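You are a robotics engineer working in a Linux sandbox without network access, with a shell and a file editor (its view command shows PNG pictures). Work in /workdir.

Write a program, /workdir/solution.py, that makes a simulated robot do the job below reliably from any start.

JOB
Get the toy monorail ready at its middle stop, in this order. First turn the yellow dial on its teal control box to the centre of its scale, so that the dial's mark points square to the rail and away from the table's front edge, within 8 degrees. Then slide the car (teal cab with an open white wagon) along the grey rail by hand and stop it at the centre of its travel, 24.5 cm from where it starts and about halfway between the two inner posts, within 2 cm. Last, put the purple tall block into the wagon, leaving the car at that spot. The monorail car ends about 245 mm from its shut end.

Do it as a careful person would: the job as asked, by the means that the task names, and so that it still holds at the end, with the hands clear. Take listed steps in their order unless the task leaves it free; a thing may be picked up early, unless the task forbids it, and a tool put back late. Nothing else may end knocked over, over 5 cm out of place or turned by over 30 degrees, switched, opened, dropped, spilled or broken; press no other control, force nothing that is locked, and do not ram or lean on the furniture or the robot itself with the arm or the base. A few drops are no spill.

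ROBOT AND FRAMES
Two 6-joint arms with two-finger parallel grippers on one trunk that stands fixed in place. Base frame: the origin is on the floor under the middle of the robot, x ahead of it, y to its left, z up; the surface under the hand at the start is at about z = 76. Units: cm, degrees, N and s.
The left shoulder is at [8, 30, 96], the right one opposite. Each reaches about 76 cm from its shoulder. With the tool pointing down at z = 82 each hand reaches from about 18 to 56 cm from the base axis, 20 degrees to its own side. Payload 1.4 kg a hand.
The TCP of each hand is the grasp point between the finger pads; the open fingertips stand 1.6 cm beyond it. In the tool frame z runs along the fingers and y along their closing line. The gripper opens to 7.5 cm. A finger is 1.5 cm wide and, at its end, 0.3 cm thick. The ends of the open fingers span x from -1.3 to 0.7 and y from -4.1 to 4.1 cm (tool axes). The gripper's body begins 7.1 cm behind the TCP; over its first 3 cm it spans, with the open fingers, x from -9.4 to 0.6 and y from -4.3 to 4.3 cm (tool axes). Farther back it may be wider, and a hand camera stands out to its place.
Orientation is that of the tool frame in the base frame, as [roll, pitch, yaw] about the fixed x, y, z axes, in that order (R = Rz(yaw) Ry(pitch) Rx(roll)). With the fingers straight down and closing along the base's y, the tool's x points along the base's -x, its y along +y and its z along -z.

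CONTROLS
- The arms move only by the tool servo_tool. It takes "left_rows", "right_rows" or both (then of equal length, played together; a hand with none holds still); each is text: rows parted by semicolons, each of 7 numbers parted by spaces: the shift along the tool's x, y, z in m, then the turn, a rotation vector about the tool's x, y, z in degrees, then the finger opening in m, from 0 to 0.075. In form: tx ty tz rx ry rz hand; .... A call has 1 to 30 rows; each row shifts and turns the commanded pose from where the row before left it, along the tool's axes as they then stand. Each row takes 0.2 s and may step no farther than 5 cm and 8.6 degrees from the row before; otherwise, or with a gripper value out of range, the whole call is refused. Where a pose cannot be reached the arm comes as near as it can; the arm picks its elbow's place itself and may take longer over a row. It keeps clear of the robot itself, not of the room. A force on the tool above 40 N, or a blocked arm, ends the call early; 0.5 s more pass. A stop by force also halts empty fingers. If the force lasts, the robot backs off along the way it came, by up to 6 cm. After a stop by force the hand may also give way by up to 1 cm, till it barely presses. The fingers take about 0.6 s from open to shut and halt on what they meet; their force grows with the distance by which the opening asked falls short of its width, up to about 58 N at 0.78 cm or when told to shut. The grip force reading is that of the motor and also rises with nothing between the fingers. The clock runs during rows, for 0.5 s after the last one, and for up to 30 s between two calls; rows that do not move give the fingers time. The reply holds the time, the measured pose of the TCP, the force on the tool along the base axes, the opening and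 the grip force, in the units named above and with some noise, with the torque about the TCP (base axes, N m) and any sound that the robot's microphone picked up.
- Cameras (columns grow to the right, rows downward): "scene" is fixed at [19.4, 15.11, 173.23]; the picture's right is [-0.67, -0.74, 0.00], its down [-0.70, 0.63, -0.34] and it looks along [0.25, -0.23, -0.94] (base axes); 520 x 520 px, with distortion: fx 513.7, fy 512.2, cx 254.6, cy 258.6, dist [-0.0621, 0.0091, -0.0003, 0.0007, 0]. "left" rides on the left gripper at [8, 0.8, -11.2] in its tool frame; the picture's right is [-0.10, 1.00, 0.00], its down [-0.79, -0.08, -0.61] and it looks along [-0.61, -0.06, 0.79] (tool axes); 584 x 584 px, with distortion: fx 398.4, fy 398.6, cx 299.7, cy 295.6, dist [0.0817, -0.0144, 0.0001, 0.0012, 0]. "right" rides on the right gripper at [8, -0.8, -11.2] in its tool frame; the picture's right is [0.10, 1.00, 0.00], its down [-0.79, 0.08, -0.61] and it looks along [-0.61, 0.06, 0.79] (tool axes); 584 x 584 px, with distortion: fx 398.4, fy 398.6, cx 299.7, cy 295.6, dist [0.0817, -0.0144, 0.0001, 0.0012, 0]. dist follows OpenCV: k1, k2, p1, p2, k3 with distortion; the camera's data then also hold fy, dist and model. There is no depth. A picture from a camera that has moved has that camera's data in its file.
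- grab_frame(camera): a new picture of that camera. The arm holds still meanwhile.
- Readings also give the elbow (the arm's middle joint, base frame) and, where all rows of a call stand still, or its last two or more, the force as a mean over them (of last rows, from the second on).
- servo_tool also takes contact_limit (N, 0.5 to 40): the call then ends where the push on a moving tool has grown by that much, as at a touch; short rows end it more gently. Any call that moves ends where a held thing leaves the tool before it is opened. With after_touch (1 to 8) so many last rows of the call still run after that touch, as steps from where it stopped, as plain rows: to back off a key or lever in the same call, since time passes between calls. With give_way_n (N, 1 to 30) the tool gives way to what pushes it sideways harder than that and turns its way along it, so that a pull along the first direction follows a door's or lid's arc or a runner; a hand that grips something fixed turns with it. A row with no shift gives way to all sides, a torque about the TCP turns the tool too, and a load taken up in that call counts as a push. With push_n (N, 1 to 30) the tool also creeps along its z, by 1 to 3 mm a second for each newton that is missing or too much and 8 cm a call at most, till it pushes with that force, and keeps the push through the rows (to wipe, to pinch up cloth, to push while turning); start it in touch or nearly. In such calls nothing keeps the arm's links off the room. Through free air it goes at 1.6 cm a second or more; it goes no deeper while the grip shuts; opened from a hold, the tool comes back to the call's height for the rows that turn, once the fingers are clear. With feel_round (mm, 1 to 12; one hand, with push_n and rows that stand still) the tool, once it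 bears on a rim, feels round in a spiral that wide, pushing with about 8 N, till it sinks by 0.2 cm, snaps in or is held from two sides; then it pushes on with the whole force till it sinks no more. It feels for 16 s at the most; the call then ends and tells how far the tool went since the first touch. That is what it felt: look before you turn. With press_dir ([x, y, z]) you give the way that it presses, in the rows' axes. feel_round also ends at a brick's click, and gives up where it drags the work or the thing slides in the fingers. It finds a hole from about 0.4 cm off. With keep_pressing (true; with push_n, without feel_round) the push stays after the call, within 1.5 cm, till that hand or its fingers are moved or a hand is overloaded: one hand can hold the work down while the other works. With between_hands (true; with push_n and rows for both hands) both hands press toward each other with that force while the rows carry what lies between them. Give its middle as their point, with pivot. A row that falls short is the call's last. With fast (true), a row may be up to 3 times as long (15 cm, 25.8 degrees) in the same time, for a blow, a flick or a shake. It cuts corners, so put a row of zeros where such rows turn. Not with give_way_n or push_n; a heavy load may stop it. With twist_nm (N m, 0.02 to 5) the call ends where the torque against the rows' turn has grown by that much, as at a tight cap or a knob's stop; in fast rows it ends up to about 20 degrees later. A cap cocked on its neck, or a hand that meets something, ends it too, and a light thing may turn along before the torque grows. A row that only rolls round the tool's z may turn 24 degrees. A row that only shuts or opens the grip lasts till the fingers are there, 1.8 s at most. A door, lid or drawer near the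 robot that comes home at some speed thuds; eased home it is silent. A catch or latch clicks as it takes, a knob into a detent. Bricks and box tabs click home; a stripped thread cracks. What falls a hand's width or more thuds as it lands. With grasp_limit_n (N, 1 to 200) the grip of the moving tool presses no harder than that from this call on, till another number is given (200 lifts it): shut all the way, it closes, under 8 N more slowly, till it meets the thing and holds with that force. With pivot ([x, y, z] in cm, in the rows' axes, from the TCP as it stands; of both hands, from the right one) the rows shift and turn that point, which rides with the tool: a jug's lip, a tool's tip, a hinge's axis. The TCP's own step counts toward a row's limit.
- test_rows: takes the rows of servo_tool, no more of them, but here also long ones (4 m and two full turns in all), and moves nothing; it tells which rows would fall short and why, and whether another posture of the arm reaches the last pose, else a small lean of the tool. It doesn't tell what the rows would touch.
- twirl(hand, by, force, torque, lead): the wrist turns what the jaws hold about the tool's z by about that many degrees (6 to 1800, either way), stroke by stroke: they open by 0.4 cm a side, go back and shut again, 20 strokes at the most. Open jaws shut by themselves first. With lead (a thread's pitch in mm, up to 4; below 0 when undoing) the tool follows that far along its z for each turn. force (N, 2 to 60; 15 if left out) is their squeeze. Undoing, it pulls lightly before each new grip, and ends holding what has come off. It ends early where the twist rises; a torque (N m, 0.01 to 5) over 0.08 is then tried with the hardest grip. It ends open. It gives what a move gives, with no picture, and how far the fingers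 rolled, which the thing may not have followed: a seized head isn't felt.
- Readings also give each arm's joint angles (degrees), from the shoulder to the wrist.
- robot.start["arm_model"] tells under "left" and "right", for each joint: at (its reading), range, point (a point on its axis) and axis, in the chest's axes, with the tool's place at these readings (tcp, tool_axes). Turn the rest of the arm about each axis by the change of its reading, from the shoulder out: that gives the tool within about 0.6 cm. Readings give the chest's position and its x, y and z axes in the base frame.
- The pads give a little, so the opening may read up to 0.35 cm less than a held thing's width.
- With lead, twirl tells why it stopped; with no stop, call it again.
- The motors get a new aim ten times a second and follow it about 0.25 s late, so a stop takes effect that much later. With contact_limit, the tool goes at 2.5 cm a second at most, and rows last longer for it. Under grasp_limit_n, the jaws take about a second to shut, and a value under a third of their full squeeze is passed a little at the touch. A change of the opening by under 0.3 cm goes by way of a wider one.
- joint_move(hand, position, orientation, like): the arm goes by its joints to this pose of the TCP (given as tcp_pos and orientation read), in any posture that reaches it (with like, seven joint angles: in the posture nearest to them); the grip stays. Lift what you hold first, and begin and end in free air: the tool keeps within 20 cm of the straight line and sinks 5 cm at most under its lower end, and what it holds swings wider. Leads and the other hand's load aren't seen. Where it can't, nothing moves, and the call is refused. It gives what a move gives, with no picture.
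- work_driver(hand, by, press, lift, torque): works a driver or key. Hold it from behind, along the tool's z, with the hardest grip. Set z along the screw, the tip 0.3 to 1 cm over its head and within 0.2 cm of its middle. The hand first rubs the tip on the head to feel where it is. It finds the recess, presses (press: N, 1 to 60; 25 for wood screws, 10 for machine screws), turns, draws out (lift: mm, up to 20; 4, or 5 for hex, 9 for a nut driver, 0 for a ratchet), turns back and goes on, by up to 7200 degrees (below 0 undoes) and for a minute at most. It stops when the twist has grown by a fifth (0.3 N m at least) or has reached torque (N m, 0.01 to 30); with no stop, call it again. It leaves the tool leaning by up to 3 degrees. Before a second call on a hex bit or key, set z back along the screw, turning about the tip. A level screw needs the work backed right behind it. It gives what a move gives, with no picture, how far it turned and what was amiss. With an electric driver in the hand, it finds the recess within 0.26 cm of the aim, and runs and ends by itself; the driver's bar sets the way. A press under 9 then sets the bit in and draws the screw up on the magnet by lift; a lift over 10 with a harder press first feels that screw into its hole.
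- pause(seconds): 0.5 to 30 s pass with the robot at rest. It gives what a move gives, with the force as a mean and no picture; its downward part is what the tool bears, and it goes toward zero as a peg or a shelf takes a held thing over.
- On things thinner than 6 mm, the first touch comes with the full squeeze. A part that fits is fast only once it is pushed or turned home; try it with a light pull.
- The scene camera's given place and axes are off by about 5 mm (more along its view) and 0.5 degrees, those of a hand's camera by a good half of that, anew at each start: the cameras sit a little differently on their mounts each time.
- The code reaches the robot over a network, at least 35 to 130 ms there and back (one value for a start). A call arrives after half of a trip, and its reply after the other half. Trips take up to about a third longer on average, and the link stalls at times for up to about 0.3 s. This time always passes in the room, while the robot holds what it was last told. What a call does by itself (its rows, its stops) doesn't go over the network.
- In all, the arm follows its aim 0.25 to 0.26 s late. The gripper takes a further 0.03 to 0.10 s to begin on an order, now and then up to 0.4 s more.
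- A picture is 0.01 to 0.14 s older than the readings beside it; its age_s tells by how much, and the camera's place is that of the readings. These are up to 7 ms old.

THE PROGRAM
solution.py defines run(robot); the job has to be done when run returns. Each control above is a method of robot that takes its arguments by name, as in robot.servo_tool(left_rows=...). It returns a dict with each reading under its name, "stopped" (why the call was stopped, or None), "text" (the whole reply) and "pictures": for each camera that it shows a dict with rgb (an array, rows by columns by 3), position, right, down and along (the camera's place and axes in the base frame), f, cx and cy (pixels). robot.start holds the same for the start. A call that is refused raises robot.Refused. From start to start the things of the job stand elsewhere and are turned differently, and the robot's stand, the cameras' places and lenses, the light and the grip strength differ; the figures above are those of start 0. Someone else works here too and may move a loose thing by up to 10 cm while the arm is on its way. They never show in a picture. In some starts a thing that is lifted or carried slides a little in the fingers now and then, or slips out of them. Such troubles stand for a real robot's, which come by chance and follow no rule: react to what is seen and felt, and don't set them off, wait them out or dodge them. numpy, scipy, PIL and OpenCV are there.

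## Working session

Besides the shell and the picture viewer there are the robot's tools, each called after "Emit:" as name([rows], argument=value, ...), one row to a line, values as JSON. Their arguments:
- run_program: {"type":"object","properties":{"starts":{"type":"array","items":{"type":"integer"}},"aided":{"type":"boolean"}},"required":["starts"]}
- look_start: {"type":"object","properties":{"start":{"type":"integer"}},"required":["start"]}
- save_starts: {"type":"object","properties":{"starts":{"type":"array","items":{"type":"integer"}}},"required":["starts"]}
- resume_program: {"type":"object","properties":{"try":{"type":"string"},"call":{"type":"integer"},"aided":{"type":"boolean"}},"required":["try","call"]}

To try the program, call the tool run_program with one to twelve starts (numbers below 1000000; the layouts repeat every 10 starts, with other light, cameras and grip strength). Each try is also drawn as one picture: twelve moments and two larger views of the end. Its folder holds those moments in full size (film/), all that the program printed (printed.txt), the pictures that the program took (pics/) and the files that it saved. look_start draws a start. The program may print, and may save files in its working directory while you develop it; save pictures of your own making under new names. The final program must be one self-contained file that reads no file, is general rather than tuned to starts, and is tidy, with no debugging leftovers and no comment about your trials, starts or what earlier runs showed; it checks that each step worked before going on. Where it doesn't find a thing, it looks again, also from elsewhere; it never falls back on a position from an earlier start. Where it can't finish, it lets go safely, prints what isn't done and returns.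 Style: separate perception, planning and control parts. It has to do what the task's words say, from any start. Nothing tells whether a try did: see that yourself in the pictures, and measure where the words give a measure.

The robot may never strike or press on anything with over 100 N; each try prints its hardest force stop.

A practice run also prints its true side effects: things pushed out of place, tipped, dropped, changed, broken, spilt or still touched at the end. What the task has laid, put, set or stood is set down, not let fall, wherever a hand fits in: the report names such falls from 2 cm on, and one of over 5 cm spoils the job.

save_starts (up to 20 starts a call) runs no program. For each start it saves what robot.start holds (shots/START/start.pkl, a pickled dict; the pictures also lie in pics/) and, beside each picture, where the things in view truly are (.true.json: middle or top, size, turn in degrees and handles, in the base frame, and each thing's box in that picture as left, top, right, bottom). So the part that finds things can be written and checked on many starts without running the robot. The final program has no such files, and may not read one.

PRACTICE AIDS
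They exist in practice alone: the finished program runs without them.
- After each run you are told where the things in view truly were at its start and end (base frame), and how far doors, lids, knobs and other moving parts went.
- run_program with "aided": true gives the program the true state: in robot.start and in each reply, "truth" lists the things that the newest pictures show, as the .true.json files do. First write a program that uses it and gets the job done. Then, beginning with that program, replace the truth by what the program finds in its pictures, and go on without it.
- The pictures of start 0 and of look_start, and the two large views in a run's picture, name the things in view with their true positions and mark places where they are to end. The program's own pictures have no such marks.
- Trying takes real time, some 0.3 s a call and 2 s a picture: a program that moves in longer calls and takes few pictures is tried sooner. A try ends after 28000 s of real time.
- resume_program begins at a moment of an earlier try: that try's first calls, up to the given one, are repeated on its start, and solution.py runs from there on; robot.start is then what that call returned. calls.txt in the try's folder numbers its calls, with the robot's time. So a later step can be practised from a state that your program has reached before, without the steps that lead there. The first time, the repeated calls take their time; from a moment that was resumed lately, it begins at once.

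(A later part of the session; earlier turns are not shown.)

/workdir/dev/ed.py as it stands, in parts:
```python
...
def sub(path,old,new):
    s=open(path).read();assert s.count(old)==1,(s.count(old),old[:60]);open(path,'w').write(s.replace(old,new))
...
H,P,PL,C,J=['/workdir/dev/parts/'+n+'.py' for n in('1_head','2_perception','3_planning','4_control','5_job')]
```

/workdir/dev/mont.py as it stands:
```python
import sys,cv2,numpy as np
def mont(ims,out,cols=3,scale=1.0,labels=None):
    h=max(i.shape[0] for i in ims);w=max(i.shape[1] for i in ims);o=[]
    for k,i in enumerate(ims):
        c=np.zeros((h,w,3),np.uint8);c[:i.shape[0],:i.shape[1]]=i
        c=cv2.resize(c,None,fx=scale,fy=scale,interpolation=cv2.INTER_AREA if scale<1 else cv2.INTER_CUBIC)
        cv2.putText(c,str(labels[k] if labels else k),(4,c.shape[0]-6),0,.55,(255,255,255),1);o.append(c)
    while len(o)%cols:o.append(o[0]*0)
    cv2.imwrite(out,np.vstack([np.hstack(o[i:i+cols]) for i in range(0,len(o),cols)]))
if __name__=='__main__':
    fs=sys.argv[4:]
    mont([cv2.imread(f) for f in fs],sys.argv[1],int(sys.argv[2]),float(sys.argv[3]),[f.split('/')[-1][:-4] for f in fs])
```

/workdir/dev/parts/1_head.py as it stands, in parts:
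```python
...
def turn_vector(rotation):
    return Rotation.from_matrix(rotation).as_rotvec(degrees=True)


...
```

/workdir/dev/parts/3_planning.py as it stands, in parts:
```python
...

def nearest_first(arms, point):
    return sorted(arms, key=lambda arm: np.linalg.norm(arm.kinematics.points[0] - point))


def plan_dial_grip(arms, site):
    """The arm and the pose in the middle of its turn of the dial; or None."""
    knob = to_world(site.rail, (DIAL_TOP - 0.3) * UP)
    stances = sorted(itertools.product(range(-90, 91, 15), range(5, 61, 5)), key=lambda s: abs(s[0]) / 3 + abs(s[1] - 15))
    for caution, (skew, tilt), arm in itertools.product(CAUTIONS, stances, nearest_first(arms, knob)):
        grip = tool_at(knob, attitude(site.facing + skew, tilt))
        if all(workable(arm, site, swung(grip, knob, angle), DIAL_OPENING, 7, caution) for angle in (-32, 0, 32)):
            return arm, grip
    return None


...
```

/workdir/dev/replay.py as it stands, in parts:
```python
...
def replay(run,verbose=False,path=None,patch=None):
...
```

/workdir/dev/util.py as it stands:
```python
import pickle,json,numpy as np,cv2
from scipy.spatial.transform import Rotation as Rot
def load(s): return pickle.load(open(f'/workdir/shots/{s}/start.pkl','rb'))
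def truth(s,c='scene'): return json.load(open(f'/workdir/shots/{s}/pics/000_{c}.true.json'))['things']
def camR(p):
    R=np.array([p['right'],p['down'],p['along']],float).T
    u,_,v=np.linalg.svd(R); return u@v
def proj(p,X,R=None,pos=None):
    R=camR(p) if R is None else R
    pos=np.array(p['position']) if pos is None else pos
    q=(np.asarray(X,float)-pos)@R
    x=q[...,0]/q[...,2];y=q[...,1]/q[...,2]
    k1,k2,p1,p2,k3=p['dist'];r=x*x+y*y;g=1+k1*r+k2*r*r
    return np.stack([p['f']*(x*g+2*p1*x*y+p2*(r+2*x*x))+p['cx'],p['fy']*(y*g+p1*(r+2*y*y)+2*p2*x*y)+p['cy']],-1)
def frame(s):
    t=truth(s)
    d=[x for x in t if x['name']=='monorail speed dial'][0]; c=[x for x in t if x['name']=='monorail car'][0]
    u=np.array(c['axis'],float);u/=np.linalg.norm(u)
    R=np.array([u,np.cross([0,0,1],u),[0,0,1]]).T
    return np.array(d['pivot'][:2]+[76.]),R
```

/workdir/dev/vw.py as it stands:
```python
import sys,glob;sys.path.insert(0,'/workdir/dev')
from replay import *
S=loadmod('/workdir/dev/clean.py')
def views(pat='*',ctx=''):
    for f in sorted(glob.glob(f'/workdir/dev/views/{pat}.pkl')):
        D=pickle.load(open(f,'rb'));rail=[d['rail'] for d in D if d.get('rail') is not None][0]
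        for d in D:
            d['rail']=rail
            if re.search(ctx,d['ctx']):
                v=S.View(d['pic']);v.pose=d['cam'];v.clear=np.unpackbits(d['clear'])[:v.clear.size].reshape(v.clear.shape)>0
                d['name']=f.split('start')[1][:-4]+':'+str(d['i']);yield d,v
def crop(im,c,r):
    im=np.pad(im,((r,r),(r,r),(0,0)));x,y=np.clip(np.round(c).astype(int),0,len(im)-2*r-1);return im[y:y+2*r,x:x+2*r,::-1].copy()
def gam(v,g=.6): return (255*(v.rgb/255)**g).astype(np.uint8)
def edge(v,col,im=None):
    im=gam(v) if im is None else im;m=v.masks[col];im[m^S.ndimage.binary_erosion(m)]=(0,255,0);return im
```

```bash
cd /workdir; cat dev/parts/5_job.py; cat dev/t4.py; cat dev/build.sh dev/rec.py
```

```text
# ---------------------------------------------------------------------------------------------------
# The job's steps
# ---------------------------------------------------------------------------------------------------

def required(value, complaint):
    if value is None:
        raise Setback(complaint)
    return value


class Job:
    """Each step checks its own result and raises a Setback if that is wanting; it may then be run again."""

    def __init__(self, robot):
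        self.robot = robot
        self.arms = [Arm(robot, "left"), Arm(robot, "right")]
        self.site = None
        self.held = self.taken_from = None

    def persist(self, step, tries):
        for attempt in range(1, tries + 1):
            try:
                step()
                return True
            except (Setback, self.robot.Refused) as setback:
                print(f"{step.__name__}, attempt {attempt}: {setback}")
        return False

    def make_room(self, working=None):
        for arm in self.arms:
            if arm is not working:
                arm.park()

    # The monorail

    def scene(self):
        self.make_room()
        return View(self.robot.grab_frame(camera="scene")["pictures"]["scene"])

    def overviews(self):
        """The scene camera's view, then views over the table from the hands."""
        yield self.scene()
        for arm, spread in itertools.product(self.arms, (20, -10, -40)):
            self.make_room(arm)
            arm.travel(plan_park(arm, spread))
            yield arm.look()

    def survey(self):
        for view in self.overviews():
            rail = find_monorail(view)
            if rail is not None:
                self.site = Site(rail, 0.0, find_clutter(view, rail, with_block=True))
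                return
        raise Setback("the monorail is not in sight")

    def survey_car(self):
        """Measures the car's place from above; if the car is hidden there, the hand's measure stands."""
        view, site = self.scene(), self.site
        cab = find_cab(view, site.rail)
        if cab is not None:
            site.rail = make_pose(site.rail[:3, 3], turn(bearing(cab - site.rail[:3, 3]) * UP))
            site.travel = to_local(site.rail, cab)[0] - np.mean(CAB, 0)[0]
        return view

    # The dial

    def sight_dial(self, arm):
        """Corrects the arm by the control box and gives the dial's angle, if its mark is seen."""
        view = arm.look()
        box = find_near(view, BOX_SHAPE, self.site.rail)
        if box.match < 0.7:
            return None
        arm.relocate(box.pose, self.site.rail)
        return read_dial(view, box.pose)

    def inspect_dial(self, arm, grip):
        """The dial's angle, seen from above the grip or, failing that, from elsewhere."""
        for height, angle in ((6, 0), (4.5, 20), (4.5, -20)):
            arm.settle(shifted(swung(grip, self.site.rail[:3, 3], angle), height * UP), 0.4)
            reading = self.sight_dial(arm)
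            if reading is not None:
                return reading
        raise Setback("the dial's mark is not in sight")

    def turn_dial(self, arm, grip, angle):
        axis = self.site.rail[:3, 3]
        start = swung(grip, axis, angle / 2)
        arm.set_fingers(DIAL_OPENING)
        arm.move(shifted(start, 3 * UP))
        arm.lower(start)
        arm.pinch(2 * DIAL_RADIUS, DIAL_SQUEEZE)
        arm.move(*(swung(arm.pose, axis, -part * angle) for part in np.linspace(0, 1, 3 + int(abs(angle) / 3))[1:]))
        arm.set_fingers(FULLY_OPEN)
        arm.move(shifted(arm.pose, 3.5 * UP))

    def centre_dial(self):
        arm, grip = required(plan_dial_grip(self.arms, self.site), "the dial is out of reach")
        arm.set_fingers(FULLY_OPEN)
        self.make_room(arm)
        arm.travel(shifted(grip, 7 * UP))
        self.sight_dial(arm)
        angle = self.inspect_dial(arm, grip)
        for _ in range(3):
            if abs(angle) > DIAL_AIM:
                self.turn_dial(arm, grip, angle)
                angle = self.inspect_dial(arm, grip)
        if abs(angle) > DIAL_LIMIT:
            raise Setback("the dial does not stay at its centre")
        print(f"The dial stands {abs(angle):.1f} degrees from the centre of its scale.")

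    # The car

    def sight_car(self, arm, view, moved=False):
        """Corrects the arm by the car or, along the rail if the car may have moved, the car by the arm."""
        car = find_near(view, CAR_SHAPE, self.site.car)
        if car.match < 0.6:
            return False
        if moved:
            wall = (WAGON[0][0], 0, WAGON[1][2])
            self.site.travel = to_local(self.site.rail, to_world(car.pose, wall))[0] - wall[0]
        arm.relocate(car.pose, self.site.car)
        return True

    def find_car(self, arm):
        """Corrects the arm by the car, drawing back for another look if need be."""
        if not self.sight_car(arm, arm.look()):
            arm.move(shifted(arm.pose, 3 * self.site.rail[:3, 1]))
            if not self.sight_car(arm, arm.look()):
                raise Setback("the car is not in sight")

    def choose_pusher(self, way):
        """An arm that reaches the car, if possible the one nearest to the goal, and its pose before the push."""
        for arm in nearest_first(self.arms, replace(self.site, travel=GOAL_TRAVEL).wagon_floor):
            start = plan_push(arm, self.site, self.site.travel, way, gap=1.2)
            if start is not None:
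                return arm, start
        raise Setback("the car is out of reach")

    def push_car(self):
        site, way = self.site, np.sign(GOAL_TRAVEL - self.site.travel)
        arm, start = self.choose_pusher(way)
        arm.set_fingers(FULLY_OPEN)
        arm.travel(shifted(plan_approach(site, start)[1], 1.5 * UP))
        self.find_car(arm)
        arm.set_fingers(0.1)
        arm.settle(shifted(start, 2.5 * UP), 0.3)
        self.sight_car(arm, arm.look())
        arm.lower(start)
        gap = 0.5
        for stop in plan_stops(site.travel):
            pose = plan_push(arm, site, stop, way, gap)
            if pose is None:
                break
            arm.move(pose, gently=True)
            site.travel = expected = stop + (arm.pose - pose)[:3, 3] @ site.rail[:3, 0]
            if not self.sight_car(arm, arm.look(), moved=True) or abs(site.travel - expected) > 1.2:
                break
            gap = np.clip(gap + way * (site.travel - expected), 0, 1.5)
        arm.move(shifted(arm.pose, 1.5 * UP - way * site.rail[:3, 0]))

    def slide_car(self):
        self.survey_car()
        for allowed in (TRAVEL_AIM, TRAVEL_AIM, TRAVEL_LIMIT):
            if abs(self.site.travel - GOAL_TRAVEL) > allowed:
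                self.push_car()
                self.survey_car()
        if abs(self.site.travel - GOAL_TRAVEL) > TRAVEL_LIMIT:
            raise Setback("the car is not at its stop")
        print(f"The car stands {self.site.travel:.1f} cm from its shut end.")

    def keep_car_at_stop(self):
        if abs(self.site.travel - GOAL_TRAVEL) > TRAVEL_LIMIT:
            self.slide_car()

    # The block

    def survey_block(self):
        """Where the scene camera sees the block, or None; it also notes the loose things round it."""
        view, site = self.survey_car(), self.site
        site.clutter = find_clutter(view, site.rail, with_block=False)
        return spot_block(view, site.rail, site.travel)

    def seek_block(self, arm):
        """Looks where the scene camera sees the block, then over the table along the rail."""
        spotted, site = self.survey_block(), self.site
        places = [spotted.pose[:3, 3]] if spotted else []
        places += list(to_world(site.car, [(x, y, 1.5) for x in (13, 28, -2, -17) for y in (1, 10)]))
        arm.set_fingers(FULLY_OPEN)
        for place in places:
            lookout = plan_lookout(arm, place)
            if lookout is not None:
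                arm.travel(lookout)
                if abs(to_local(site.rail, place)[1]) < 4:
                    self.sight_car(arm, arm.look())
                block = measure_block(arm.look(), site.rail, site.travel)
                if block:
                    return self.grounded(arm, block)
        raise Setback("the purple block is not in sight")

    @staticmethod
    def grounded(arm, block):
        """Corrects the heights of hand and block, if the block rests on the table."""
        error = block.pose[2, 3] - block.shape.size[2] / 2 - TABLE_HEIGHT
        true = shifted(block.pose, -error * UP) if abs(error) < 2.5 else block.pose
        arm.relocate(block.pose, true)
        return replace(block, pose=true)

    def sight_block(self, arm, block):
        seen = follow_block(arm.look(), block, self.site.rail, self.site.travel)
        return self.grounded(arm, required(seen, "the block is not where it was"))

    def pick_block(self, arm, block):
        choice = required(plan_pick(arm, self.site, block), "the block is out of reach")
        grip, held = grip_on(block, *choice)
        arm.set_fingers(held.shape.size[1] + PICK_PLAY)
        arm.travel(shifted(grip, 4.5 * UP))
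        block = self.sight_block(arm, block)
        arm.settle(shifted(grip_on(block, *choice)[0], 2.2 * UP), 0.3, gently=True)
        grip, held = grip_on(self.sight_block(arm, block), *choice)
        arm.lower(grip)
        arm.pinch(held.shape.size[1], BLOCK_SQUEEZE)
        self.held, self.taken_from, arm.carrying = held, arm.reading, True

    def sight_load(self, arm):
        """How the block now lies in the fingers, and whether the car was seen and the arm corrected by it."""
        view = arm.look()
        held = measure_load(view, arm.pose, self.held)
        self.held = held or self.held
        return self.sight_car(arm, view)

    def seat(self, arm):
        rotation = required(plan_seat(arm, self.site, self.held), "the wagon is out of reach")
        return seat_pose(self.site, rotation, self.held)

    def place_block(self, arm):
        site = self.site
        before, lookout = plan_approach(site, self.seat(arm))
        arm.move(plan_lift(site, arm.pose, before, arm.width), before, lookout)
        if not self.sight_load(arm):
            self.find_car(arm)
        rotation = self.seat(arm)[:3, :3]
        for height in (3.3, 2.1):
            arm.settle(shifted(seat_pose(site, rotation, self.held), height * UP), 0.3, gently=True)
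            self.sight_load(arm)
        seat = seat_pose(site, rotation, self.held)
        arm.settle(shifted(seat, 2 * UP), 0.25, gently=True)
        for _ in range(2):
            arm.lower(seat)
            self.sight_car(arm, arm.look())
            if arm.pose[2, 3] - seat[2, 3] < 0.4:
                break
        if not site.holds(replace(self.held, pose=arm.pose @ self.held.pose)):
            raise Setback("the block does not go down into the wagon")
        arm.release()

    def load_block(self):
        arm = nearest_first(self.arms, self.site.wagon_floor)[0]
        if not arm.carrying:
            block = self.seek_block(arm)
            if not self.site.holds(block):
                self.pick_block(arm, block)
        if arm.carrying:
            self.place_block(arm)
            if not self.site.holds(required(self.survey_block(), "the block is not in sight from above")):
                raise Setback("the block is not in the wagon")
        else:
            self.survey_car()
        print(f"The block is in the wagon, and the car {self.site.travel:.1f} cm from its shut end.")

    # The end

    def clear_hands(self):
        """Sets a held block back where it was taken, lets go and parks the hands."""
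        for arm in self.arms:
            if arm.carrying:
                arm.relocate(arm.pose, arm.reading)
                arm.travel(shifted(self.taken_from, 4 * UP))
                arm.lower(shifted(self.taken_from, 0.3 * UP))
            if arm.opening == 0:
                arm.release()
        self.make_room()


def run(robot):
    job = Job(robot)
    steps = [(job.survey, 2, "finding the monorail"),
             (job.centre_dial, 3, "centring the dial"),
             (job.slide_car, 3, "sliding the car to its stop"),
             (job.load_block, 10, "putting the block into the wagon"),
             (job.keep_car_at_stop, 2, "leaving the car at its stop")]
    try:
        while steps and job.persist(*steps[0][:2]):
            steps.pop(0)
    finally:
        undone = [name for _, _, name in steps]
        if not job.persist(job.clear_hands, 3):
            undone.append("clearing the hands")
        print("Not done: " + ", ".join(undone) if undone else "The job is done.")
import sys,time;sys.path.insert(0,'dev')
from vw import *
from util import load,truth,frame
def desc(site,R): return f"({S.wrap(S.bearing(-R[:3,0])-site.facing):.0f},{np.degrees(np.arccos(-R[2,2])):.0f})"
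def case(s,shift=(0,0,0),blockat=None,size=None):
    d=load(s);T=S.shifted(S.make_pose(*frame(s)),shift)
    class R: start=d
    job=S.Job(R);v=S.View(d['pictures']['scene']);r=S.find_monorail(v)
    cl=lambda w: S.find_clutter(v,r,w) if r is not None and s%10 not in(5,6) else np.zeros((0,3))
    site=job.site=S.Site(T,0.,cl(True)[:0]);t=time.time()
    a,g=S.plan_dial_grip(job.arms,site);o=[a.side,desc(site,g)]
    a,p=job.choose_pusher(1);o+=[a.side]+[(lambda p:p is not None and desc(site,p))(S.plan_push(a,site,x,1,.5)) for x in (0,12,24.5)]
    a=S.nearest_first(job.arms,S.replace(site,travel=24.5).wagon_floor)[0]
    p=S.plan_push(a,site,26,-1,1.2);o+=['back',p is not None and desc(site,p),f'{time.time()-t:.1f}s'];t=time.time()
    site.travel=24.5;tb=[x for x in truth(s) if 'block' in x['name']][0]
    b=S.Sighting(S.block_shape(size or S.BLOCK_STANDING),S.make_pose(np.add(tb['centre'],shift),S.turn(tb['yaw']*S.UP)))
    c=S.plan_pick(a,site,b);o+=[f'{time.time()-t:.1f}s'];t=time.time()
    if c:
        g,h=S.grip_on(b,*c);q=S.plan_seat(a,site,h);o+=['pick',a.side,desc(site,g),round(h.shape.size[1]),'seat',q is not None and desc(site,q)]
        if q is not None:
            bf=S.plan_approach(site,S.seat_pose(site,q,h))[0];o+=[round(S.seat_costs(site,q[None],h)[0],2),'lift',round((S.plan_lift(site,g,bf,2)-g)[2,3]),f'{time.time()-t:.1f}s']
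    print(s,*o)
if __name__=='__main__':
    for s in range(10): case(s)
    case(1,(7.1,0,0));case(2,(0,-7.1,0));case(5,(0,-40,0));case(5,(5,-20,0));case(5,(-5,-30,0))
#!/bin/bash
cd /workdir; cat dev/parts/*.py > dev/clean.py; cat dev/clean.py "$@" > solution.py; python3 -c "import ast;ast.parse(open('solution.py').read())"


import pickle as _pk, time as _tm
class _Rec:
    def __init__(s,r): s._r=r; s.start=r.start; s.Refused=r.Refused; s.log=[('start',{},r.start)]
    def __getattr__(s,n):
        def f(**k):
            try: o=getattr(s._r,n)(**k)
            except s.Refused as e: s.log.append((n,k,str(e))); raise
            s.log.append((n,k,o)); return o
        return f
_run=run
def run(robot):
    r=_Rec(robot)
    try: _run(r)
    finally: _pk.dump(r.log,open('log.pkl','wb')); print('cpu',round(_tm.process_time()))
```

```bash
cd /workdir; cat dev/ed.py; cat > /tmp/e.py <<'EOF'
import sys;sys.path.insert(0,'dev')
from ed import *
sub(PL,'''def nearest_first(arms, point):
    return sorted(arms, key=lambda arm: np.linalg.norm(arm.kinematics.points[0] - point))
''','''def handiest_first(arms, site, point):
    """The arms, beginning with the one whose shoulder stands best before this point of the monorail."""
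    return sorted(arms, key=lambda arm: np.linalg.norm(point + 20 * site.rail[:3, 1] - arm.kinematics.points[0]))
''')
sub(PL,'nearest_first(arms, knob)','handiest_first(arms, site, knob)')
sub(J,'nearest_first(self.arms, replace(','handiest_first(self.arms, self.site, replace(')
sub(J,'nearest_first(self.arms, self.site.wagon_floor)','handiest_first(self.arms, self.site, self.site.wagon_floor)')
sub('dev/t4.py','S.nearest_first(job.arms,','S.handiest_first(job.arms,site,')
EOF
python3 /tmp/e.py; dev/build.sh dev/rec.py; python3 dev/t4.py
```

```text
import re
def sub(path,old,new):
    s=open(path).read();assert s.count(old)==1,(s.count(old),old[:60]);open(path,'w').write(s.replace(old,new))
def between(path,a,b,new):
    s=open(path).read();i=s.index(a);j=s.index(b,i) if b else len(s);open(path,'w').write(s[:i]+new+s[j:])
H,P,PL,C,J=['/workdir/dev/parts/'+n+'.py' for n in('1_head','2_perception','3_planning','4_control','5_job')]
0 right (0,15) left (0,37) (0,40) (0,49) back (0,49) 0.7s 0.6s pick left (73,50) 3 seat (5,50) -0.83 lift 3 0.0s
1 right (0,15) left (0,49) (0,49) (0,55) back (0,55) 1.2s 0.4s pick left (38,60) 2 seat (0,60) -0.62 lift 4 0.0s
2 right (0,15) left (0,49) (0,52) (0,67) back False 2.9s 0.6s pick left (44,70) 3 seat (5,70) -0.77 lift 3 0.0s
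3 right (0,15) left (0,37) (0,40) (0,49) back (0,49) 0.7s 0.6s pick left (-42,50) 3 seat (5,50) -0.83 lift 3 0.0s
4 right (0,15) left (0,49) (0,49) (0,61) back (20,52) 2.9s 0.7s pick left (-33,65) 3 seat (0,65) -0.8 lift 3 0.0s
5 left (0,15) left (0,25) (0,25) (0,25) back (0,25) 0.0s 0.2s pick left (-16,30) 3 seat (0,30) -0.9 lift 3 0.0s
6 left (0,15) left (0,25) (0,25) (0,25) back (0,25) 0.0s 0.2s pick left (44,30) 2 seat (0,30) -0.71 lift 3 0.0s
7 right (0,15) left (0,37) (0,43) (0,55) back (10,52) 0.9s 0.7s pick left (79,50) 3 seat (10,55) -0.71 lift 3 0.0s
8 right (0,15) left (0,37) (0,40) (0,49) back (0,49) 0.7s 0.5s pick left (47,50) 3 seat (5,50) -0.83 lift 3 0.0s
9 right (0,15) left (0,37) (0,40) (0,49) back (0,49) 0.7s 0.6s pick left (11,50) 3 seat (5,50) -0.83 lift 3 0.0s
1 right (0,15) left (0,61) (0,64) (0,76) back False 3.6s 0.7s pick left (38,60) 2 seat (15,75) 0.12 lift 4 0.6s
2 right (0,15) left (0,61) (0,64) (0,76) back False 3.1s 0.6s pick left (44,70) 3 seat (5,80) -0.54 lift 3 0.1s
5 right (0,15) left (-20,58) (0,40) (0,25) back (0,25) 0.8s 0.2s pick left (-16,30) 3 seat (0,30) -0.9 lift 3 0.0s
5 right (0,20) left (0,34) (0,25) (0,25) back (0,25) 0.1s 0.2s pick left (-16,30) 3 seat (0,30) -0.9 lift 3 0.0s
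5 right (0,15) left (-10,31) (0,25) (0,25) back (0,25) 0.1s 0.2s pick left (-16,30) 3 seat (0,30) -0.9 lift 3 0.0s
```

Emit:
run_program(starts=[2,1,7,8])

```text
start 2: the program ran to its end; ended at 321 s after 209 calls; force stops 0; side effects: none; picture: runs/008_start2/film.png
truly, at the start (base frame, cm): monorail speed dial middle [47.4, -19.1, 81.4], turned to -40.0 degrees (shut -60.0, open 60.0); monorail car middle [58.2, -8.3, 83.1], slid to 0.0 (shut 0.0, open 49.0); 30 mm tall block middle [67.0, 22.6, 77.5], turned 89.0 degrees; monorail wagon top [56.1, -10.3, 83.4], turned -135.0 degrees; 30 mm tall block middle [30.5, -40.2, 77.5], turned -121.0 degrees; 27 mm gear middle [25.5, -25.5, 76.4], turned 135.0 degrees; 30 mm tall block middle [27.6, -45.9, 77.5], turned -129.0 degrees; 40 mm tall block middle [60.2, -24.7, 77.5], turned -155.0 degrees; 40 mm tall block middle [42.2, -7.7, 77.5], turned 108.0 degrees; test table third drawer middle [28.9, -41.6, 66.0], slid to 0.0 (shut 0.0, open 33.0); 30 mm tall block middle [22.0, -48.7, 77.5], turned -137.0 degrees; 30 mm building block middle [14.9, -36.0, 76.8], turned 135.0 degrees; 50 mm tall block middle [46.9, -3.2, 77.5], turned 152.0 degrees; monorail cord middle [68.1, -41.4, 77.7]; 28 mm wheel middle [57.6, 5.9, 76.7], turned -122.0 degrees; 40 mm axle middle [52.9, 3.1, 76.3], turned -16.0 degrees
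truly, at the end (base frame, cm): monorail speed dial middle [47.4, -19.1, 81.4], turned to -0.9 degrees (shut -60.0, open 60.0); monorail car middle [69.7, 3.2, 83.1], slid to 16.23 (shut 0.0, open 49.0); 30 mm tall block middle [67.0, 22.6, 77.5], turned 89.0 degrees; monorail wagon top [67.6, 1.1, 83.4], turned -135.0 degrees; 30 mm tall block middle [22.0, -48.7, 77.5], turned -137.0 degrees; 30 mm building block middle [14.9, -36.0, 76.8], turned 135.0 degrees; 30 mm tall block middle [27.6, -45.9, 77.5], turned -129.0 degrees; 30 mm tall block middle [19.2, -54.4, 77.5], turned -145.0 degrees; 30 mm tall block middle [30.5, -40.2, 77.5], turned -121.0 degrees; 27 mm gear middle [25.5, -25.5, 76.4], turned 135.0 degrees; colour sorter sort button middle [37.3, -56.4, 79.6], slid to -0.0 (shut 0.0, open 0.3); colour sorter switch middle [44.5, -47.9, 80.4], turned to -0.0 degrees (shut 0.0, open 50.0); test table third drawer middle [28.9, -41.6, 66.0], slid to 0.0 (shut 0.0, open 33.0); colour sorter fork middle [50.7, -62.1, 84.5], slid to 0.0 (shut -8.0, open 8.0)
truly, parts that move: monorail speed dial turns from -60 (shut) to 60 (open) degrees: -40 at the start, -40 to -0.9 on the way, -0.9 at the end; monorail car slides from 0 (shut) to 490 (open) mm: 0 at the start, 0 to 162.3 on the way, 162.3 at the end; test table third drawer slides from 0 (shut) to 330 (open) mm: 0 at the start, 0 to 0 on the way, 0 at the end; colour sorter fork slides from -80 (shut) to 80 (open) mm: 0 at the start, 0 to 0 on the way, 0 at the end; colour sorter sort button slides from 0 (shut) to 3 (open) mm: -0 at the start, -0 to -0 on the way, -0 at the end; colour sorter switch turns from 0 (shut) to 50 (open) degrees: -0 at the start, -0 to -0 on the way, -0 at the end; model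 lift crank turns from 0 (shut) to 360 (open) degrees: -0 at the start, -0 to -0 on the way, -0 at the end; test table second drawer slides from 0 (shut) to 330 (open) mm: 0 at the start, 0 to 0 on the way, 0 at the end
The dial stands 1.2 degrees from the centre of its scale.
slide_car, attempt 1: the car is not at its stop
slide_car, attempt 2: the car is not at its stop
slide_car, attempt 3: the car is not at its stop
Not done: sliding the car to its stop, putting the block into the wagon, leaving the car at its stop
cpu 12

start 1: the program ran to its end; ended at 312 s after 205 calls; force stops 0; side effects: none; picture: runs/008_start1/film.png
truly, at the start (base frame, cm): monorail speed dial middle [40.3, -26.2, 81.4], turned to -40.0 degrees (shut -60.0, open 60.0); monorail car middle [51.1, -15.3, 83.1], slid to 0.0 (shut 0.0, open 49.0); 30 mm tall block middle [59.4, 5.9, 77.5], turned 173.0 degrees; monorail wagon top [49.1, -17.4, 83.4], turned -135.0 degrees; 40 mm tall block middle [54.5, -26.2, 77.5], turned -155.0 degrees; 30 mm tall block middle [24.8, -41.8, 77.5], turned -121.0 degrees; 40 mm tall block middle [36.5, -9.3, 77.5], turned 108.0 degrees; 27 mm gear middle [18.4, -32.5, 76.4], turned 135.0 degrees; 30 mm tall block middle [22.0, -47.4, 77.5], turned -129.0 degrees; 50 mm tall block middle [41.2, -4.8, 77.5], turned 152.0 degrees; model lift crank middle [66.0, -37.2, 82.2], turned to -0.0 degrees (shut 0.0, open 360.0); monorail cord middle [61.1, -48.5, 77.7]; 28 mm wheel middle [52.0, 4.3, 76.7], turned -122.0 degrees; test table second drawer middle [55.7, -14.7, 66.0], slid to 0.0 (shut 0.0, open 33.0); 40 mm axle middle [47.2, 1.6, 76.3], turned -16.0 degrees; 30 mm tall block middle [16.3, -50.3, 77.5], turned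 -137.0 degrees
truly, at the end (base frame, cm): monorail speed dial middle [40.3, -26.2, 81.4], turned to -0.7 degrees (shut -60.0, open 60.0); monorail car middle [63.6, -2.8, 83.1], slid to 17.68 (shut 0.0, open 49.0); 30 mm tall block middle [59.4, 5.9, 77.5], turned 173.0 degrees; monorail wagon top [61.6, -4.9, 83.4], turned -135.0 degrees; 30 mm tall block middle [16.3, -50.3, 77.5], turned -137.0 degrees; 30 mm tall block middle [13.5, -55.9, 77.5], turned -145.0 degrees; 30 mm tall block middle [22.0, -47.4, 77.5], turned -129.0 degrees; 47 mm gear middle [4.2, -46.7, 76.4], turned 135.0 degrees; 30 mm tall block middle [24.8, -41.8, 77.5], turned -121.0 degrees; colour sorter sort button middle [30.2, -63.4, 79.6], slid to -0.0 (shut 0.0, open 0.3); 27 mm gear middle [18.4, -32.5, 76.4], turned 135.0 degrees; colour sorter switch middle [37.4, -55.0, 80.4], turned to -0.0 degrees (shut 0.0, open 50.0); test table third drawer middle [21.8, -48.7, 66.0], slid to 0.0 (shut 0.0, open 33.0); colour sorter fork middle [43.7, -69.1, 84.5], slid to 0.0 (shut -8.0, open 8.0)
truly, parts that move: monorail speed dial turns from -60 (shut) to 60 (open) degrees: -40 at the start, -40.3 to -0.7 on the way, -0.7 at the end; monorail car slides from 0 (shut) to 490 (open) mm: 0 at the start, 0 to 176.8 on the way, 176.8 at the end; model lift crank turns from 0 (shut) to 360 (open) degrees: -0 at the start, -0 to -0 on the way, -0 at the end; test table second drawer slides from 0 (shut) to 330 (open) mm: 0 at the start, 0 to 0 on the way, 0 at the end; test table third drawer slides from 0 (shut) to 330 (open) mm: 0 at the start, 0 to 0 on the way, 0 at the end; colour sorter fork slides from -80 (shut) to 80 (open) mm: 0 at the start, 0 to 0 on the way, 0 at the end;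 gearbox rig motor switch turns from 0 (shut) to 50 (open) degrees: -0 at the start, -0 to -0 on the way, -0 at the end; gearbox rig input gear turns from 0 (shut) to 360 (open) degrees: 0 at the start, 0 to 0 on the way, 0 at the end
The dial stands 0.4 degrees from the centre of its scale.
slide_car, attempt 1: the car is not at its stop
slide_car, attempt 2: the car is not at its stop
slide_car, attempt 3: the car is not at its stop
Not done: sliding the car to its stop, putting the block into the wagon, leaving the car at its stop
cpu 11

start 7: the program ran to its end; ended at 314 s after 229 calls; force stops 0; side effects: none; picture: runs/008_start7/film.png
truly, at the start (base frame, cm): monorail speed dial middle [43.8, -15.6, 81.4], turned to -40.0 degrees (shut -60.0, open 60.0); monorail car middle [54.7, -4.7, 83.1], slid to 0.0 (shut 0.0, open 49.0); 30 mm tall block middle [58.1, 17.5, 77.5], turned -56.0 degrees; monorail wagon top [52.6, -6.8, 83.4], turned -135.0 degrees; colour sorter switch middle [41.0, -44.4, 80.4], turned to -0.0 degrees (shut 0.0, open 50.0); 30 mm tall block middle [27.7, -35.9, 77.5], turned -121.0 degrees; 30 mm tall block middle [24.9, -41.6, 77.5], turned -129.0 degrees; 40 mm tall block middle [57.4, -20.4, 77.5], turned -155.0 degrees; 27 mm gear middle [21.9, -21.9, 76.4], turned 135.0 degrees; 28 mm wheel middle [54.9, 10.2, 76.7], turned -122.0 degrees; 40 mm axle middle [50.1, 7.4, 76.3], turned -16.0 degrees; test table third drawer middle [25.3, -38.0, 66.0], slid to 0.0 (shut 0.0, open 33.0); monorail cord middle [64.6, -37.9, 77.7]; 40 mm tall block middle [39.5, -3.4, 77.5], turned 108.0 degrees; model lift crank middle [69.6, -26.6, 82.2], turned to -0.0 degrees (shut 0.0, open 360.0); 50 mm tall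 block middle [44.1, 1.1, 77.5], turned 152.0 degrees
truly, at the end (base frame, cm): monorail speed dial middle [43.8, -15.6, 81.4], turned to 0.0 degrees (shut -60.0, open 60.0); monorail car middle [65.9, 6.5, 83.1], slid to 15.84 (shut 0.0, open 49.0); 30 mm tall block middle [58.1, 17.5, 77.5], turned -56.0 degrees; monorail wagon top [63.8, 4.4, 83.4], turned -135.0 degrees; 30 mm tall block middle [19.2, -44.4, 77.5], turned -137.0 degrees; 30 mm tall block middle [16.4, -50.1, 77.5], turned -145.0 degrees; 30 mm tall block middle [24.9, -41.6, 77.5], turned -129.0 degrees; 30 mm tall block middle [27.7, -35.9, 77.5], turned -121.0 degrees; colour sorter sort button middle [33.7, -52.8, 79.6], slid to -0.0 (shut 0.0, open 0.3); colour sorter switch middle [41.0, -44.4, 80.4], turned to -0.0 degrees (shut 0.0, open 50.0); 27 mm gear middle [21.9, -21.9, 76.4], turned 135.0 degrees; test table third drawer middle [25.3, -38.0, 66.0], slid to 0.0 (shut 0.0, open 33.0); gearbox rig output gear middle [15.6, -87.0, 85.0], turned to 0.0 degrees (shut 0.0, open 360.0)
truly, parts that move: monorail speed dial turns from -60 (shut) to 60 (open) degrees: -40 at the start, -40.1 to 0 on the way, 0 at the end; monorail car slides from 0 (shut) to 490 (open) mm: 0 at the start, 0 to 158.4 on the way, 158.4 at the end; colour sorter switch turns from 0 (shut) to 50 (open) degrees: -0 at the start, -0 to -0 on the way, -0 at the end; test table third drawer slides from 0 (shut) to 330 (open) mm: 0 at the start, 0 to 0 on the way, 0 at the end; model lift crank turns from 0 (shut) to 360 (open) degrees: -0 at the start, -0 to -0 on the way, -0 at the end; test table second drawer slides from 0 (shut) to 330 (open) mm: 0 at the start, 0 to 0 on the way, 0 at the end; colour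 sorter fork slides from -80 (shut) to 80 (open) mm: 0 at the start, 0 to 0 on the way, 0 at the end; air tipper vent button slides from 0 (shut) to 3 (open) mm: -0 at the start, -0 to -0 on the way, -0 at the end
The dial stands 0.1 degrees from the centre of its scale.
slide_car, attempt 1: the car is not at its stop
slide_car, attempt 2: the car is not at its stop
slide_car, attempt 3: the car is not at its stop
Not done: sliding the car to its stop, putting the block into the wagon, leaving the car at its stop
cpu 8

start 8: the program ran to its end; ended at 311 s after 227 calls; force stops 0; side effects: none; picture: runs/008_start8/film.png
truly, at the start (base frame, cm): monorail speed dial middle [40.3, -19.1, 81.4], turned to -40.0 degrees (shut -60.0, open 60.0); monorail car middle [51.1, -8.3, 83.1], slid to 0.0 (shut 0.0, open 49.0); 30 mm tall block middle [57.6, 15.2, 77.5], turned -88.0 degrees; monorail wagon top [49.1, -10.3, 83.4], turned -135.0 degrees; 30 mm tall block middle [25.2, -38.5, 77.5], turned -121.0 degrees; 40 mm tall block middle [54.9, -22.9, 77.5], turned -155.0 degrees; 30 mm tall block middle [22.3, -44.1, 77.5], turned -129.0 degrees; 27 mm gear middle [18.4, -25.5, 76.4], turned 135.0 degrees; monorail cord middle [61.1, -41.4, 77.7]; 40 mm tall block middle [36.8, -6.0, 77.5], turned 108.0 degrees; model lift crank middle [66.0, -30.1, 82.2], turned to -0.0 degrees (shut 0.0, open 360.0); 28 mm wheel middle [52.3, 7.6, 76.7], turned -122.0 degrees; 40 mm axle middle [47.6, 4.9, 76.3], turned -16.0 degrees; 50 mm tall block middle [41.5, -1.5, 77.5], turned 152.0 degrees; 44 mm wheel middle [72.8, 29.6, 76.7], turned 61.0 degrees; test table second drawer middle [55.7, -7.6, 66.0], slid to 0.0 (shut 0.0, open 33.0)
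truly, at the end (base frame, cm): monorail speed dial middle [40.3, -19.1, 81.4], turned to -1.2 degrees (shut -60.0, open 60.0); monorail car middle [64.8, 5.4, 83.1], slid to 19.27 (shut 0.0, open 49.0); 30 mm tall block middle [57.6, 15.2, 77.5], turned -88.0 degrees; monorail wagon top [62.7, 3.3, 83.4], turned -135.0 degrees; 30 mm tall block middle [16.7, -47.0, 77.5], turned -137.0 degrees; 30 mm tall block middle [13.9, -52.6, 77.5], turned -145.0 degrees; 30 mm tall block middle [22.3, -44.1, 77.5], turned -129.0 degrees; 30 mm tall block middle [25.2, -38.5, 77.5], turned -121.0 degrees; colour sorter sort button middle [30.2, -56.4, 79.6], slid to -0.0 (shut 0.0, open 0.3); colour sorter switch middle [37.4, -47.9, 80.4], turned to -0.0 degrees (shut 0.0, open 50.0); 27 mm gear middle [18.4, -25.5, 76.4], turned 135.0 degrees; colour sorter fork middle [43.7, -62.1, 84.5], slid to 0.0 (shut -8.0, open 8.0)
truly, parts that move: monorail speed dial turns from -60 (shut) to 60 (open) degrees: -40 at the start, -40.2 to -1.2 on the way, -1.2 at the end; monorail car slides from 0 (shut) to 490 (open) mm: 0 at the start, 0 to 192.7 on the way, 192.7 at the end; model lift crank turns from 0 (shut) to 360 (open) degrees: -0 at the start, -0 to -0 on the way, -0 at the end; test table second drawer slides from 0 (shut) to 330 (open) mm: 0 at the start, 0 to 0 on the way, 0 at the end; model lift cage slides from 0 (shut) to 280 (open) mm: -0 at the start, -0 to -0 on the way, -0 at the end; colour sorter switch turns from 0 (shut) to 50 (open) degrees: -0 at the start, -0 to -0 on the way, -0 at the end; colour sorter fork slides from -80 (shut) to 80 (open) mm: 0 at the start, 0 to 0 on the way, 0 at the end; air tipper vent button slides from 0 (shut) to 3 (open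) mm: -0 at the start, -0 to -0 on the way, -0 at the end
The dial stands 1.7 degrees from the centre of its scale.
slide_car, attempt 1: the car is not at its stop
slide_car, attempt 2: the car is not at its stop
slide_car, attempt 3: the car is not at its stop
Not done: sliding the car to its stop, putting the block into the wagon, leaving the car at its stop
cpu 9
```

```bash
cd /workdir; cat dev/replay.py; python3 dev/replay.py runs/008_start8 -v | sed 's/  */ /g' | grep -v pause | sed -n 15,70p | cut -c1-200
```

```text
"""replay.py RUN [-v] [-cur]: replays a log with the run's own program; prints calls, draws fits."""
import sys,pickle,numpy as np,cv2,inspect,re,types,os
sys.path.insert(0,'/workdir/dev')
from mont import mont
np.set_printoptions(precision=2,suppress=True,linewidth=200)
def loadmod(path):
    src=open(path).read().split('import pickle as _pk')[0]
    m=types.ModuleType('sol');sys.modules['sol']=m;exec(compile(src,path,'exec'),m.__dict__);return m
def draw(S,view,sights):
    im=np.ascontiguousarray(np.clip(view.rgb,0,255).astype(np.uint8))
    im=(255*(im/255.)**0.7).astype(np.uint8)
    for s in sights:
        p=S.to_world(s.pose,s.shape.edge_points)
        p=p[~s.shape.hides(view,s.pose,p)]
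        for q in view.project(p):
            x,y=np.round(q).astype(int)
            if 0<=x<im.shape[1] and 0<=y<im.shape[0]: im[y,x]=(255,0,255) if s.shape.colour=='teal' else (0,255,0)
    return im
class End(BaseException): pass
def replay(run,verbose=False,path=None,patch=None):
    log=pickle.load(open(run+'/log.pkl','rb'));S=loadmod(path or run+'/solution.py')
    if patch: patch(S)
    st=dict(i=0,job=None);views=[]
    class R:
        start=log[0][2]
        class Refused(Exception):pass
        def __getattr__(s,n):
            def f(**k):
                st['i']+=1
                if st['i']>=len(log): raise End
                m,kk,o=log[st['i']]
                if m!=n: print('DIVERGED at',st['i'],m,n); raise End
                if isinstance(o,str): raise R.Refused(o)
                names=[fr.function for fr in inspect.stack(0) if 'replay' not in fr.filename and fr.function not in('run','persist','_play','<module>')][::-1]
                st['ctx']='>'.join(names)
                if verbose and n!='grab_frame':
                    job=st['job'];side='left' if 'left_rows' in k or n=='pause' else 'right';arm=[a for a in job.arms if a.side==side][0]
                    want=arm.pose.copy()
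                    for row in k.get(side+'_rows','').split(';'):
                        if row.strip():
                            v=np.array(row.split(),float);want=want@S.make_pose(v[:3]*100,S.turn(v[3:6]))
                    old=arm.reply;arm.reply=o;P=arm.pose;arm.reply=old
                    F=job.site.rail if job.site else np.eye(4)
                    print(f"{st['i']:3d} {o['time']:6.1f} {side[0]} {st['ctx'][-48:]:48s} p{S.to_local(F,P[:3,3])} e{(P-want)[:3,3]@F[:3,:3]} r{S.turn_vector(P[:3,:3]@want[:3,:3].T)@F[:3,:3]} F{np.round(np.array(o[side+'_wrist_force'])@F[:3,:3],1)} w{o[side+'_width']} {o['stopped'] or ''}", *re.findall(r'(?im)^.*sound.*$|^.*heard.*$',o['text']))
                return o
            return f
    ji=S.Job.__init__
    def init(self,r): st['job']=self;ji(self,r)
    S.Job.__init__=init
    look=S.Arm.look
    def lk(self,*a,**k):
        v=look(self,*a,**k);v.info=dict(i=st['i'],ctx=st['ctx'],pose=self.pose,reading=self.reading,width=self.width,side=self.side,rail=st['job'].site.rail if st['job'].site else None,travel=st['job'].site.travel if st['job'].site else 0);v.s=[];views.append(v);return v
    S.Arm.look=lk
    sc=S.Job.scene
    def scn(self):
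        v=sc(self);v.info=dict(i=st['i'],ctx=st['ctx'],side='scene');v.s=[];views.append(v);return v
    S.Job.scene=scn
    depth=[0]
    def hook(name):
        fn=getattr(S,name)
        def g(view,*a,**k):
            depth[0]+=1
            try: o=fn(view,*a,**k)
            finally: depth[0]-=1
            if depth[0]==0 and hasattr(view,'s'):
                if o is not None: view.s.append(o)
                if verbose:
                    F=st['job'].site.rail
                    if o is None: print(f"{st['i']:3d}    {name}: None")
                    else:
                        L=np.linalg.inv(F)@o.pose;print(f"{st['i']:3d}    {name} {o.shape.colour} {o.shape.size} at {L[:3,3]} rot {S.turn_vector(L[:3,:3])} match {o.match:.2f}")
            return o
        setattr(S,name,g)
    for n in('fit','find_near','measure_block','spot_block','measure_load'):
        if hasattr(S,n): hook(n)
    try: S.run(R())
    except End: pass
    return S,st['job'],views,log
if __name__=='__main__':
    run=sys.argv[1]
    S,job,views,log=replay(run,'-v' in sys.argv,'/workdir/dev/clean.py' if '-cur' in sys.argv else None)
    os.makedirs('/tmp/v',exist_ok=True);os.system('rm -f /tmp/v/*')
    ims=[draw(S,v,v.s) for v in views]
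    for v,im in zip(views,ims): cv2.imwrite(f"/tmp/v/{v.info['i']:03d}.png",im[...,::-1])
    print([(v.info['i'],v.info['ctx'].split('>')[-2]) for v in views])Traceback (most recent call last):
  File "/workdir/dev/replay.py", line 81, in <module>
    S,job,views,log=replay(run,'-v' in sys.argv,'/workdir/dev/clean.py' if '-cur' in sys.argv else None)
                    ~~~~~~^^^^^^^^^^^^^^^^^^^^^^^^^^^^^^^^^^^^^^^^^^^^^^^^^^^^^^^^^^^^^^^^^^^^^^^^^^^^^^
  File "/workdir/dev/replay.py", line 76, in replay
    try: S.run(R())
         ~~~~~^^^^^
  File "runs/008_start8/solution.py", line 1229, in run
    while steps and job.persist(*steps[0][:2]):
                    ~~~~~~~~~~~^^^^^^^^^^^^^^^
  File "runs/008_start8/solution.py", line 960, in persist
    step()
    ~~~~^^
  File "runs/008_start8/solution.py", line 987, in survey
    rail = find_monorail(view)
  File "runs/008_start8/solution.py", line 365, in find_monorail
    rail = fit(view, BOX_AND_CAR_SHAPE, guess, SLACK_ON_TABLE, (8, 6, 4, 4)).pose
           ~~~^^^^^^^^^^^^^^^^^^^^^^^^^^^^^^^^^^^^^^^^^^^^^^^^^^^^^^^^^^^^^^
  File "/workdir/dev/replay.py", line 68, in g
    F=st['job'].site.rail
      ^^^^^^^^^^^^^^^^^^^
AttributeError: 'NoneType' object has no attribute 'rail'
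```

```bash
cd /workdir; cat > /tmp/e.py <<'EOF'
import sys;sys.path.insert(0,'dev')
from ed import *
R='dev/replay.py'
sub(R,"F=st['job'].site.rail\n","F=st['job'].site.rail if st['job'].site else np.eye(4)\n")
sub(R,"side='left' if 'left_rows' in k or n=='pause' else 'right';","side=st.get('side','left') if n=='pause' else 'left' if 'left_rows' in k else 'right';st['side']=side;")
sub(R,"""                    print(f"{st['i']:3d} {o['time']""","""                    if n!='pause' or np.linalg.norm((P-want)[:3,3])>0.1: print(f"{st['i']:3d} {o['time']""")
sub(R,"""{o.shape.colour} {o.shape.size} at""","""{o.shape.colour} {o.shape.size if o.shape.colour=='purple' else round(st['job'].site.travel,2) if st['job'].site else ''} at""")
sub(R,"st['ctx'][-48:]:48s","st['ctx'][-34:]")
sub(R," r{S.turn_vector(P[:3,:3]@want[:3,:3].T)@F[:3,:3]} F{np.round(np.array(o[side+'_wrist_force'])@F[:3,:3],1)}"," F{np.round(np.array(o[side+'_wrist_force'])@F[:3,:3]).astype(int)}")
sub(R,"rot {S.turn_vector(L[:3,:3])}","rot {np.round(S.turn_vector(L[:3,:3]),1)}")
sub(R,"    print([(v.info['i'],v.info['ctx'].split('>')[-2]) for v in views])","    if '-v' not in sys.argv: print([(v.info['i'],v.info['ctx'].split('>')[-2]) for v in views])")
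EOF
python3 /tmp/e.py; cat > dev/rp.sh <<'EOF'
#!/bin/bash
# rp.sh RUN FROM TO
cd /workdir; python3 dev/replay.py $1 -v $4 2>&1 | sed 's/  */ /g; s/\[ /[/g; s/ \]/]/g' | awk -v a=${2:-0} -v b=${3:-9999} '{ if ($1 ~ /^[0-9]+$/) n=$1; if (n>=a && n<=b) print }' | cut -c1-220
EOF
chmod +x dev/rp.sh; dev/rp.sh runs/008_start8 25 85
```

```text
 25 36.1 r >make_room>park>travel>settle>move p[-0.18 -0.23 14.97] e[0.02 -0.09 -0.03] F[0 0 -3] w7.51 
 26 39.9 r ey_car>scene>make_room>park>travel p[-37.34 -3.25 20.] e[-0.13 -0.39 -1.1] F[0 -5 1] w7.51 
 28 46.0 l slide_car>push_car>travel p[7.71 1.48 16.5] e[-0.21 0.2 1.17] F[2 12 -2] w7.5 
 30 find_near teal -0.07 at [-0.07 0. 0.] rot [0. 0. -0.] match 0.00
 31 48.7 l slide_car>push_car>find_car>move p[7.71 4.23 15.5] e[0.05 -0.25 -1.02] F[1 -12 2] w7.5 
 32 49.8 l ush_car>find_car>look>come_to_rest p[7.71 4.28 15.38] e[-0.01 0.05 -0.12] F[1 -6 1] w7.5 
 33 find_near teal -0.07 at [-0.34 -0.08 0.1] rot [-0.8 2.6 -0.4] match 0.87
 34 51.5 l slide_car>push_car>set_fingers p[7.29 4.33 15.64] e[0.04 0.11 -0.05] F[0 1 -2] w0.0 
 35 52.8 l slide_car>push_car>settle>move p[7.6 0.01 13.4] e[-0.51 0.08 1.08] F[1 13 -2] w0.0 
 37 54.6 l slide_car>push_car>settle>move p[7.84 -0.19 12.44] e[-0.13 -0.08 0.09] F[0 11 0] w0.0 
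 39 find_near teal -0.07 at [-0.07 0. 0.] rot [0. 0. -0.] match 0.00
 40 56.8 l ide_car>push_car>lower>settle>move p[7.94 -0.43 11.64] e[-0.03 -0.32 0.09] F[0 11 -1] w0.0 
 41 57.5 l ide_car>push_car>lower>settle>move p[7.98 -0.22 11.38] e[0.05 -0.11 -0.17] F[0 1 0] w0.0 
 42 58.4 l ide_car>push_car>lower>settle>move p[7.97 0.1 10.52] e[0. 0.21 -0.02] F[-1 -3 0] w0.0 
 43 59.4 l ide_car>push_car>lower>settle>move p[7.85 -0.25 10.13] e[-0.11 -0.14 0.29] F[0 -7 2] w0.0 
 44 60.1 l ide_car>push_car>lower>settle>move p[7.97 -0.16 9.87] e[0.03 -0.04 0.02] F[0 2 1] w0.0 
 45 61.8 l slide_car>push_car>move p[10.37 -0.13 9.76] e[-0.25 -0.03 -0.2] F[-1 4 1] w0.0 
 47 find_near teal 1.67 at [1.67 0. 0.] rot [0. 0. -0.] match 0.00
 48 64.0 l slide_car>push_car>move p[10.08 0.53 9.71] e[0.71 0.69 -1.5] F[1 3 -2] w0.0 
 49 65.3 l >make_room>park>travel>settle>move p[9.77 0.39 14.68] e[-0.07 -0.07 -0.32] F[1 -2 -2] w0.0 
 50 71.5 l ey_car>scene>make_room>park>travel p[30. 63.81 19.88] e[0.62 -0.06 -1.74] F[1 -2 -1] w0.0 
 52 73.2 l slide_car>push_car>set_fingers p[29.77 63.83 19.83] e[-0.22 0.02 -0.05] F[0 0 -1] w7.51 
 53 79.2 l slide_car>push_car>travel p[9.75 1.69 15.91] e[-0.88 0.48 2.27] F[1 12 -2] w7.51 
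 54 80.2 l ush_car>find_car>look>come_to_rest p[9.75 1.59 15.97] e[0.01 -0.09 0.06] F[0 5 0] w7.51 
 55 find_near teal 1.93 at [1.93 0. 0.] rot [0. 0. 0.] match 0.00
 56 81.3 l slide_car>push_car>find_car>move p[9.8 4.42 14.78] e[0.07 -0.18 -1.23] F[0 -7 0] w7.51 
 58 find_near teal 1.93 at [1.88 0.17 0.15] rot [0.2 0.7 -0.7] match 0.87
 59 84.1 l slide_car>push_car>set_fingers p[9.62 4.41 14.7] e[0.01 0.01 0.01] F[1 -4 -1] w0.0 
 60 85.4 l slide_car>push_car>settle>move p[9.9 -0.4 13.64] e[-0.25 -0.31 1.32] F[0 11 -2] w0.0 
 62 87.2 l slide_car>push_car>settle>move p[9.86 -0.16 12.35] e[-0.13 -0.05 0.01] F[-1 5 0] w0.0 
 64 find_near teal 1.93 at [1.93 0. 0.] rot [0. 0. 0.] match 0.00
 65 89.3 l ide_car>push_car>lower>settle>move p[10.04 -0.09 11.63] e[0.07 0.01 0.08] F[-1 -5 1] w0.0 
 66 90.3 l ide_car>push_car>lower>settle>move p[9.98 -0.14 10.88] e[-0.01 -0.03 0.35] F[0 -1 2] w0.0 
 67 91.3 l ide_car>push_car>lower>settle>move p[9.99 -0. 9.65] e[0.01 0.11 -0.19] F[-1 -1 2] w0.0 
 68 92.1 l ide_car>push_car>lower>settle>move p[9.96 0. 9.6] e[0.04 0.13 -0.23] F[-1 9 0] w0.0 
 69 93.8 l slide_car>push_car>move p[12.25 -0.2 9.39] e[-0.39 -0.14 -0.12] F[-1 7 0] w0.0 
 71 find_near teal 3.55 at [3.55 -0. 0.] rot [0. 0. 0.] match 0.00
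 72 95.9 l slide_car>push_car>move p[11.96 -0.06 9.98] e[0.78 0.17 -0.86] F[1 2 -2] w0.0 
 73 97.3 l >make_room>park>travel>settle>move p[11.94 0.05 13.88] e[0.27 0.17 -1.12] F[1 -2 -3] w0.0 
 74 103.2 l ey_car>scene>make_room>park>travel p[29.79 63.46 19.99] e[1.38 -0.63 -1.54] F[6 1 0] w0.0 
 76 105.0 l slide_car>push_car>set_fingers p[29.74 63.45 19.92] e[-0.09 0.01 -0.07] F[4 0 2] w7.47 
 77 110.7 l slide_car>push_car>travel p[12.24 1.96 15.36] e[-1.35 0.96 1.96] F[-1 4 0] w7.47 
 79 find_near teal 3.98 at [3.74 -0.01 0.07] rot [0.5 0.1 0.5] match 0.90
 80 113.5 l slide_car>push_car>set_fingers p[12.42 1.76 15.42] e[0.01 -0.27 0.14] F[0 2 0] w0.0 
 81 114.6 l slide_car>push_car>settle>move p[11.84 0.26 11.75] e[-0.38 0.38 -0.07] F[0 9 0] w0.0 
 83 116.4 l slide_car>push_car>settle>move p[11.86 -0.48 11.91] e[-0.12 -0.37 0.06] F[0 7 0] w0.0 
 85 find_near teal 3.98 at [3.98 0. 0.] rot [0. 0. 0.] match 0.00
```

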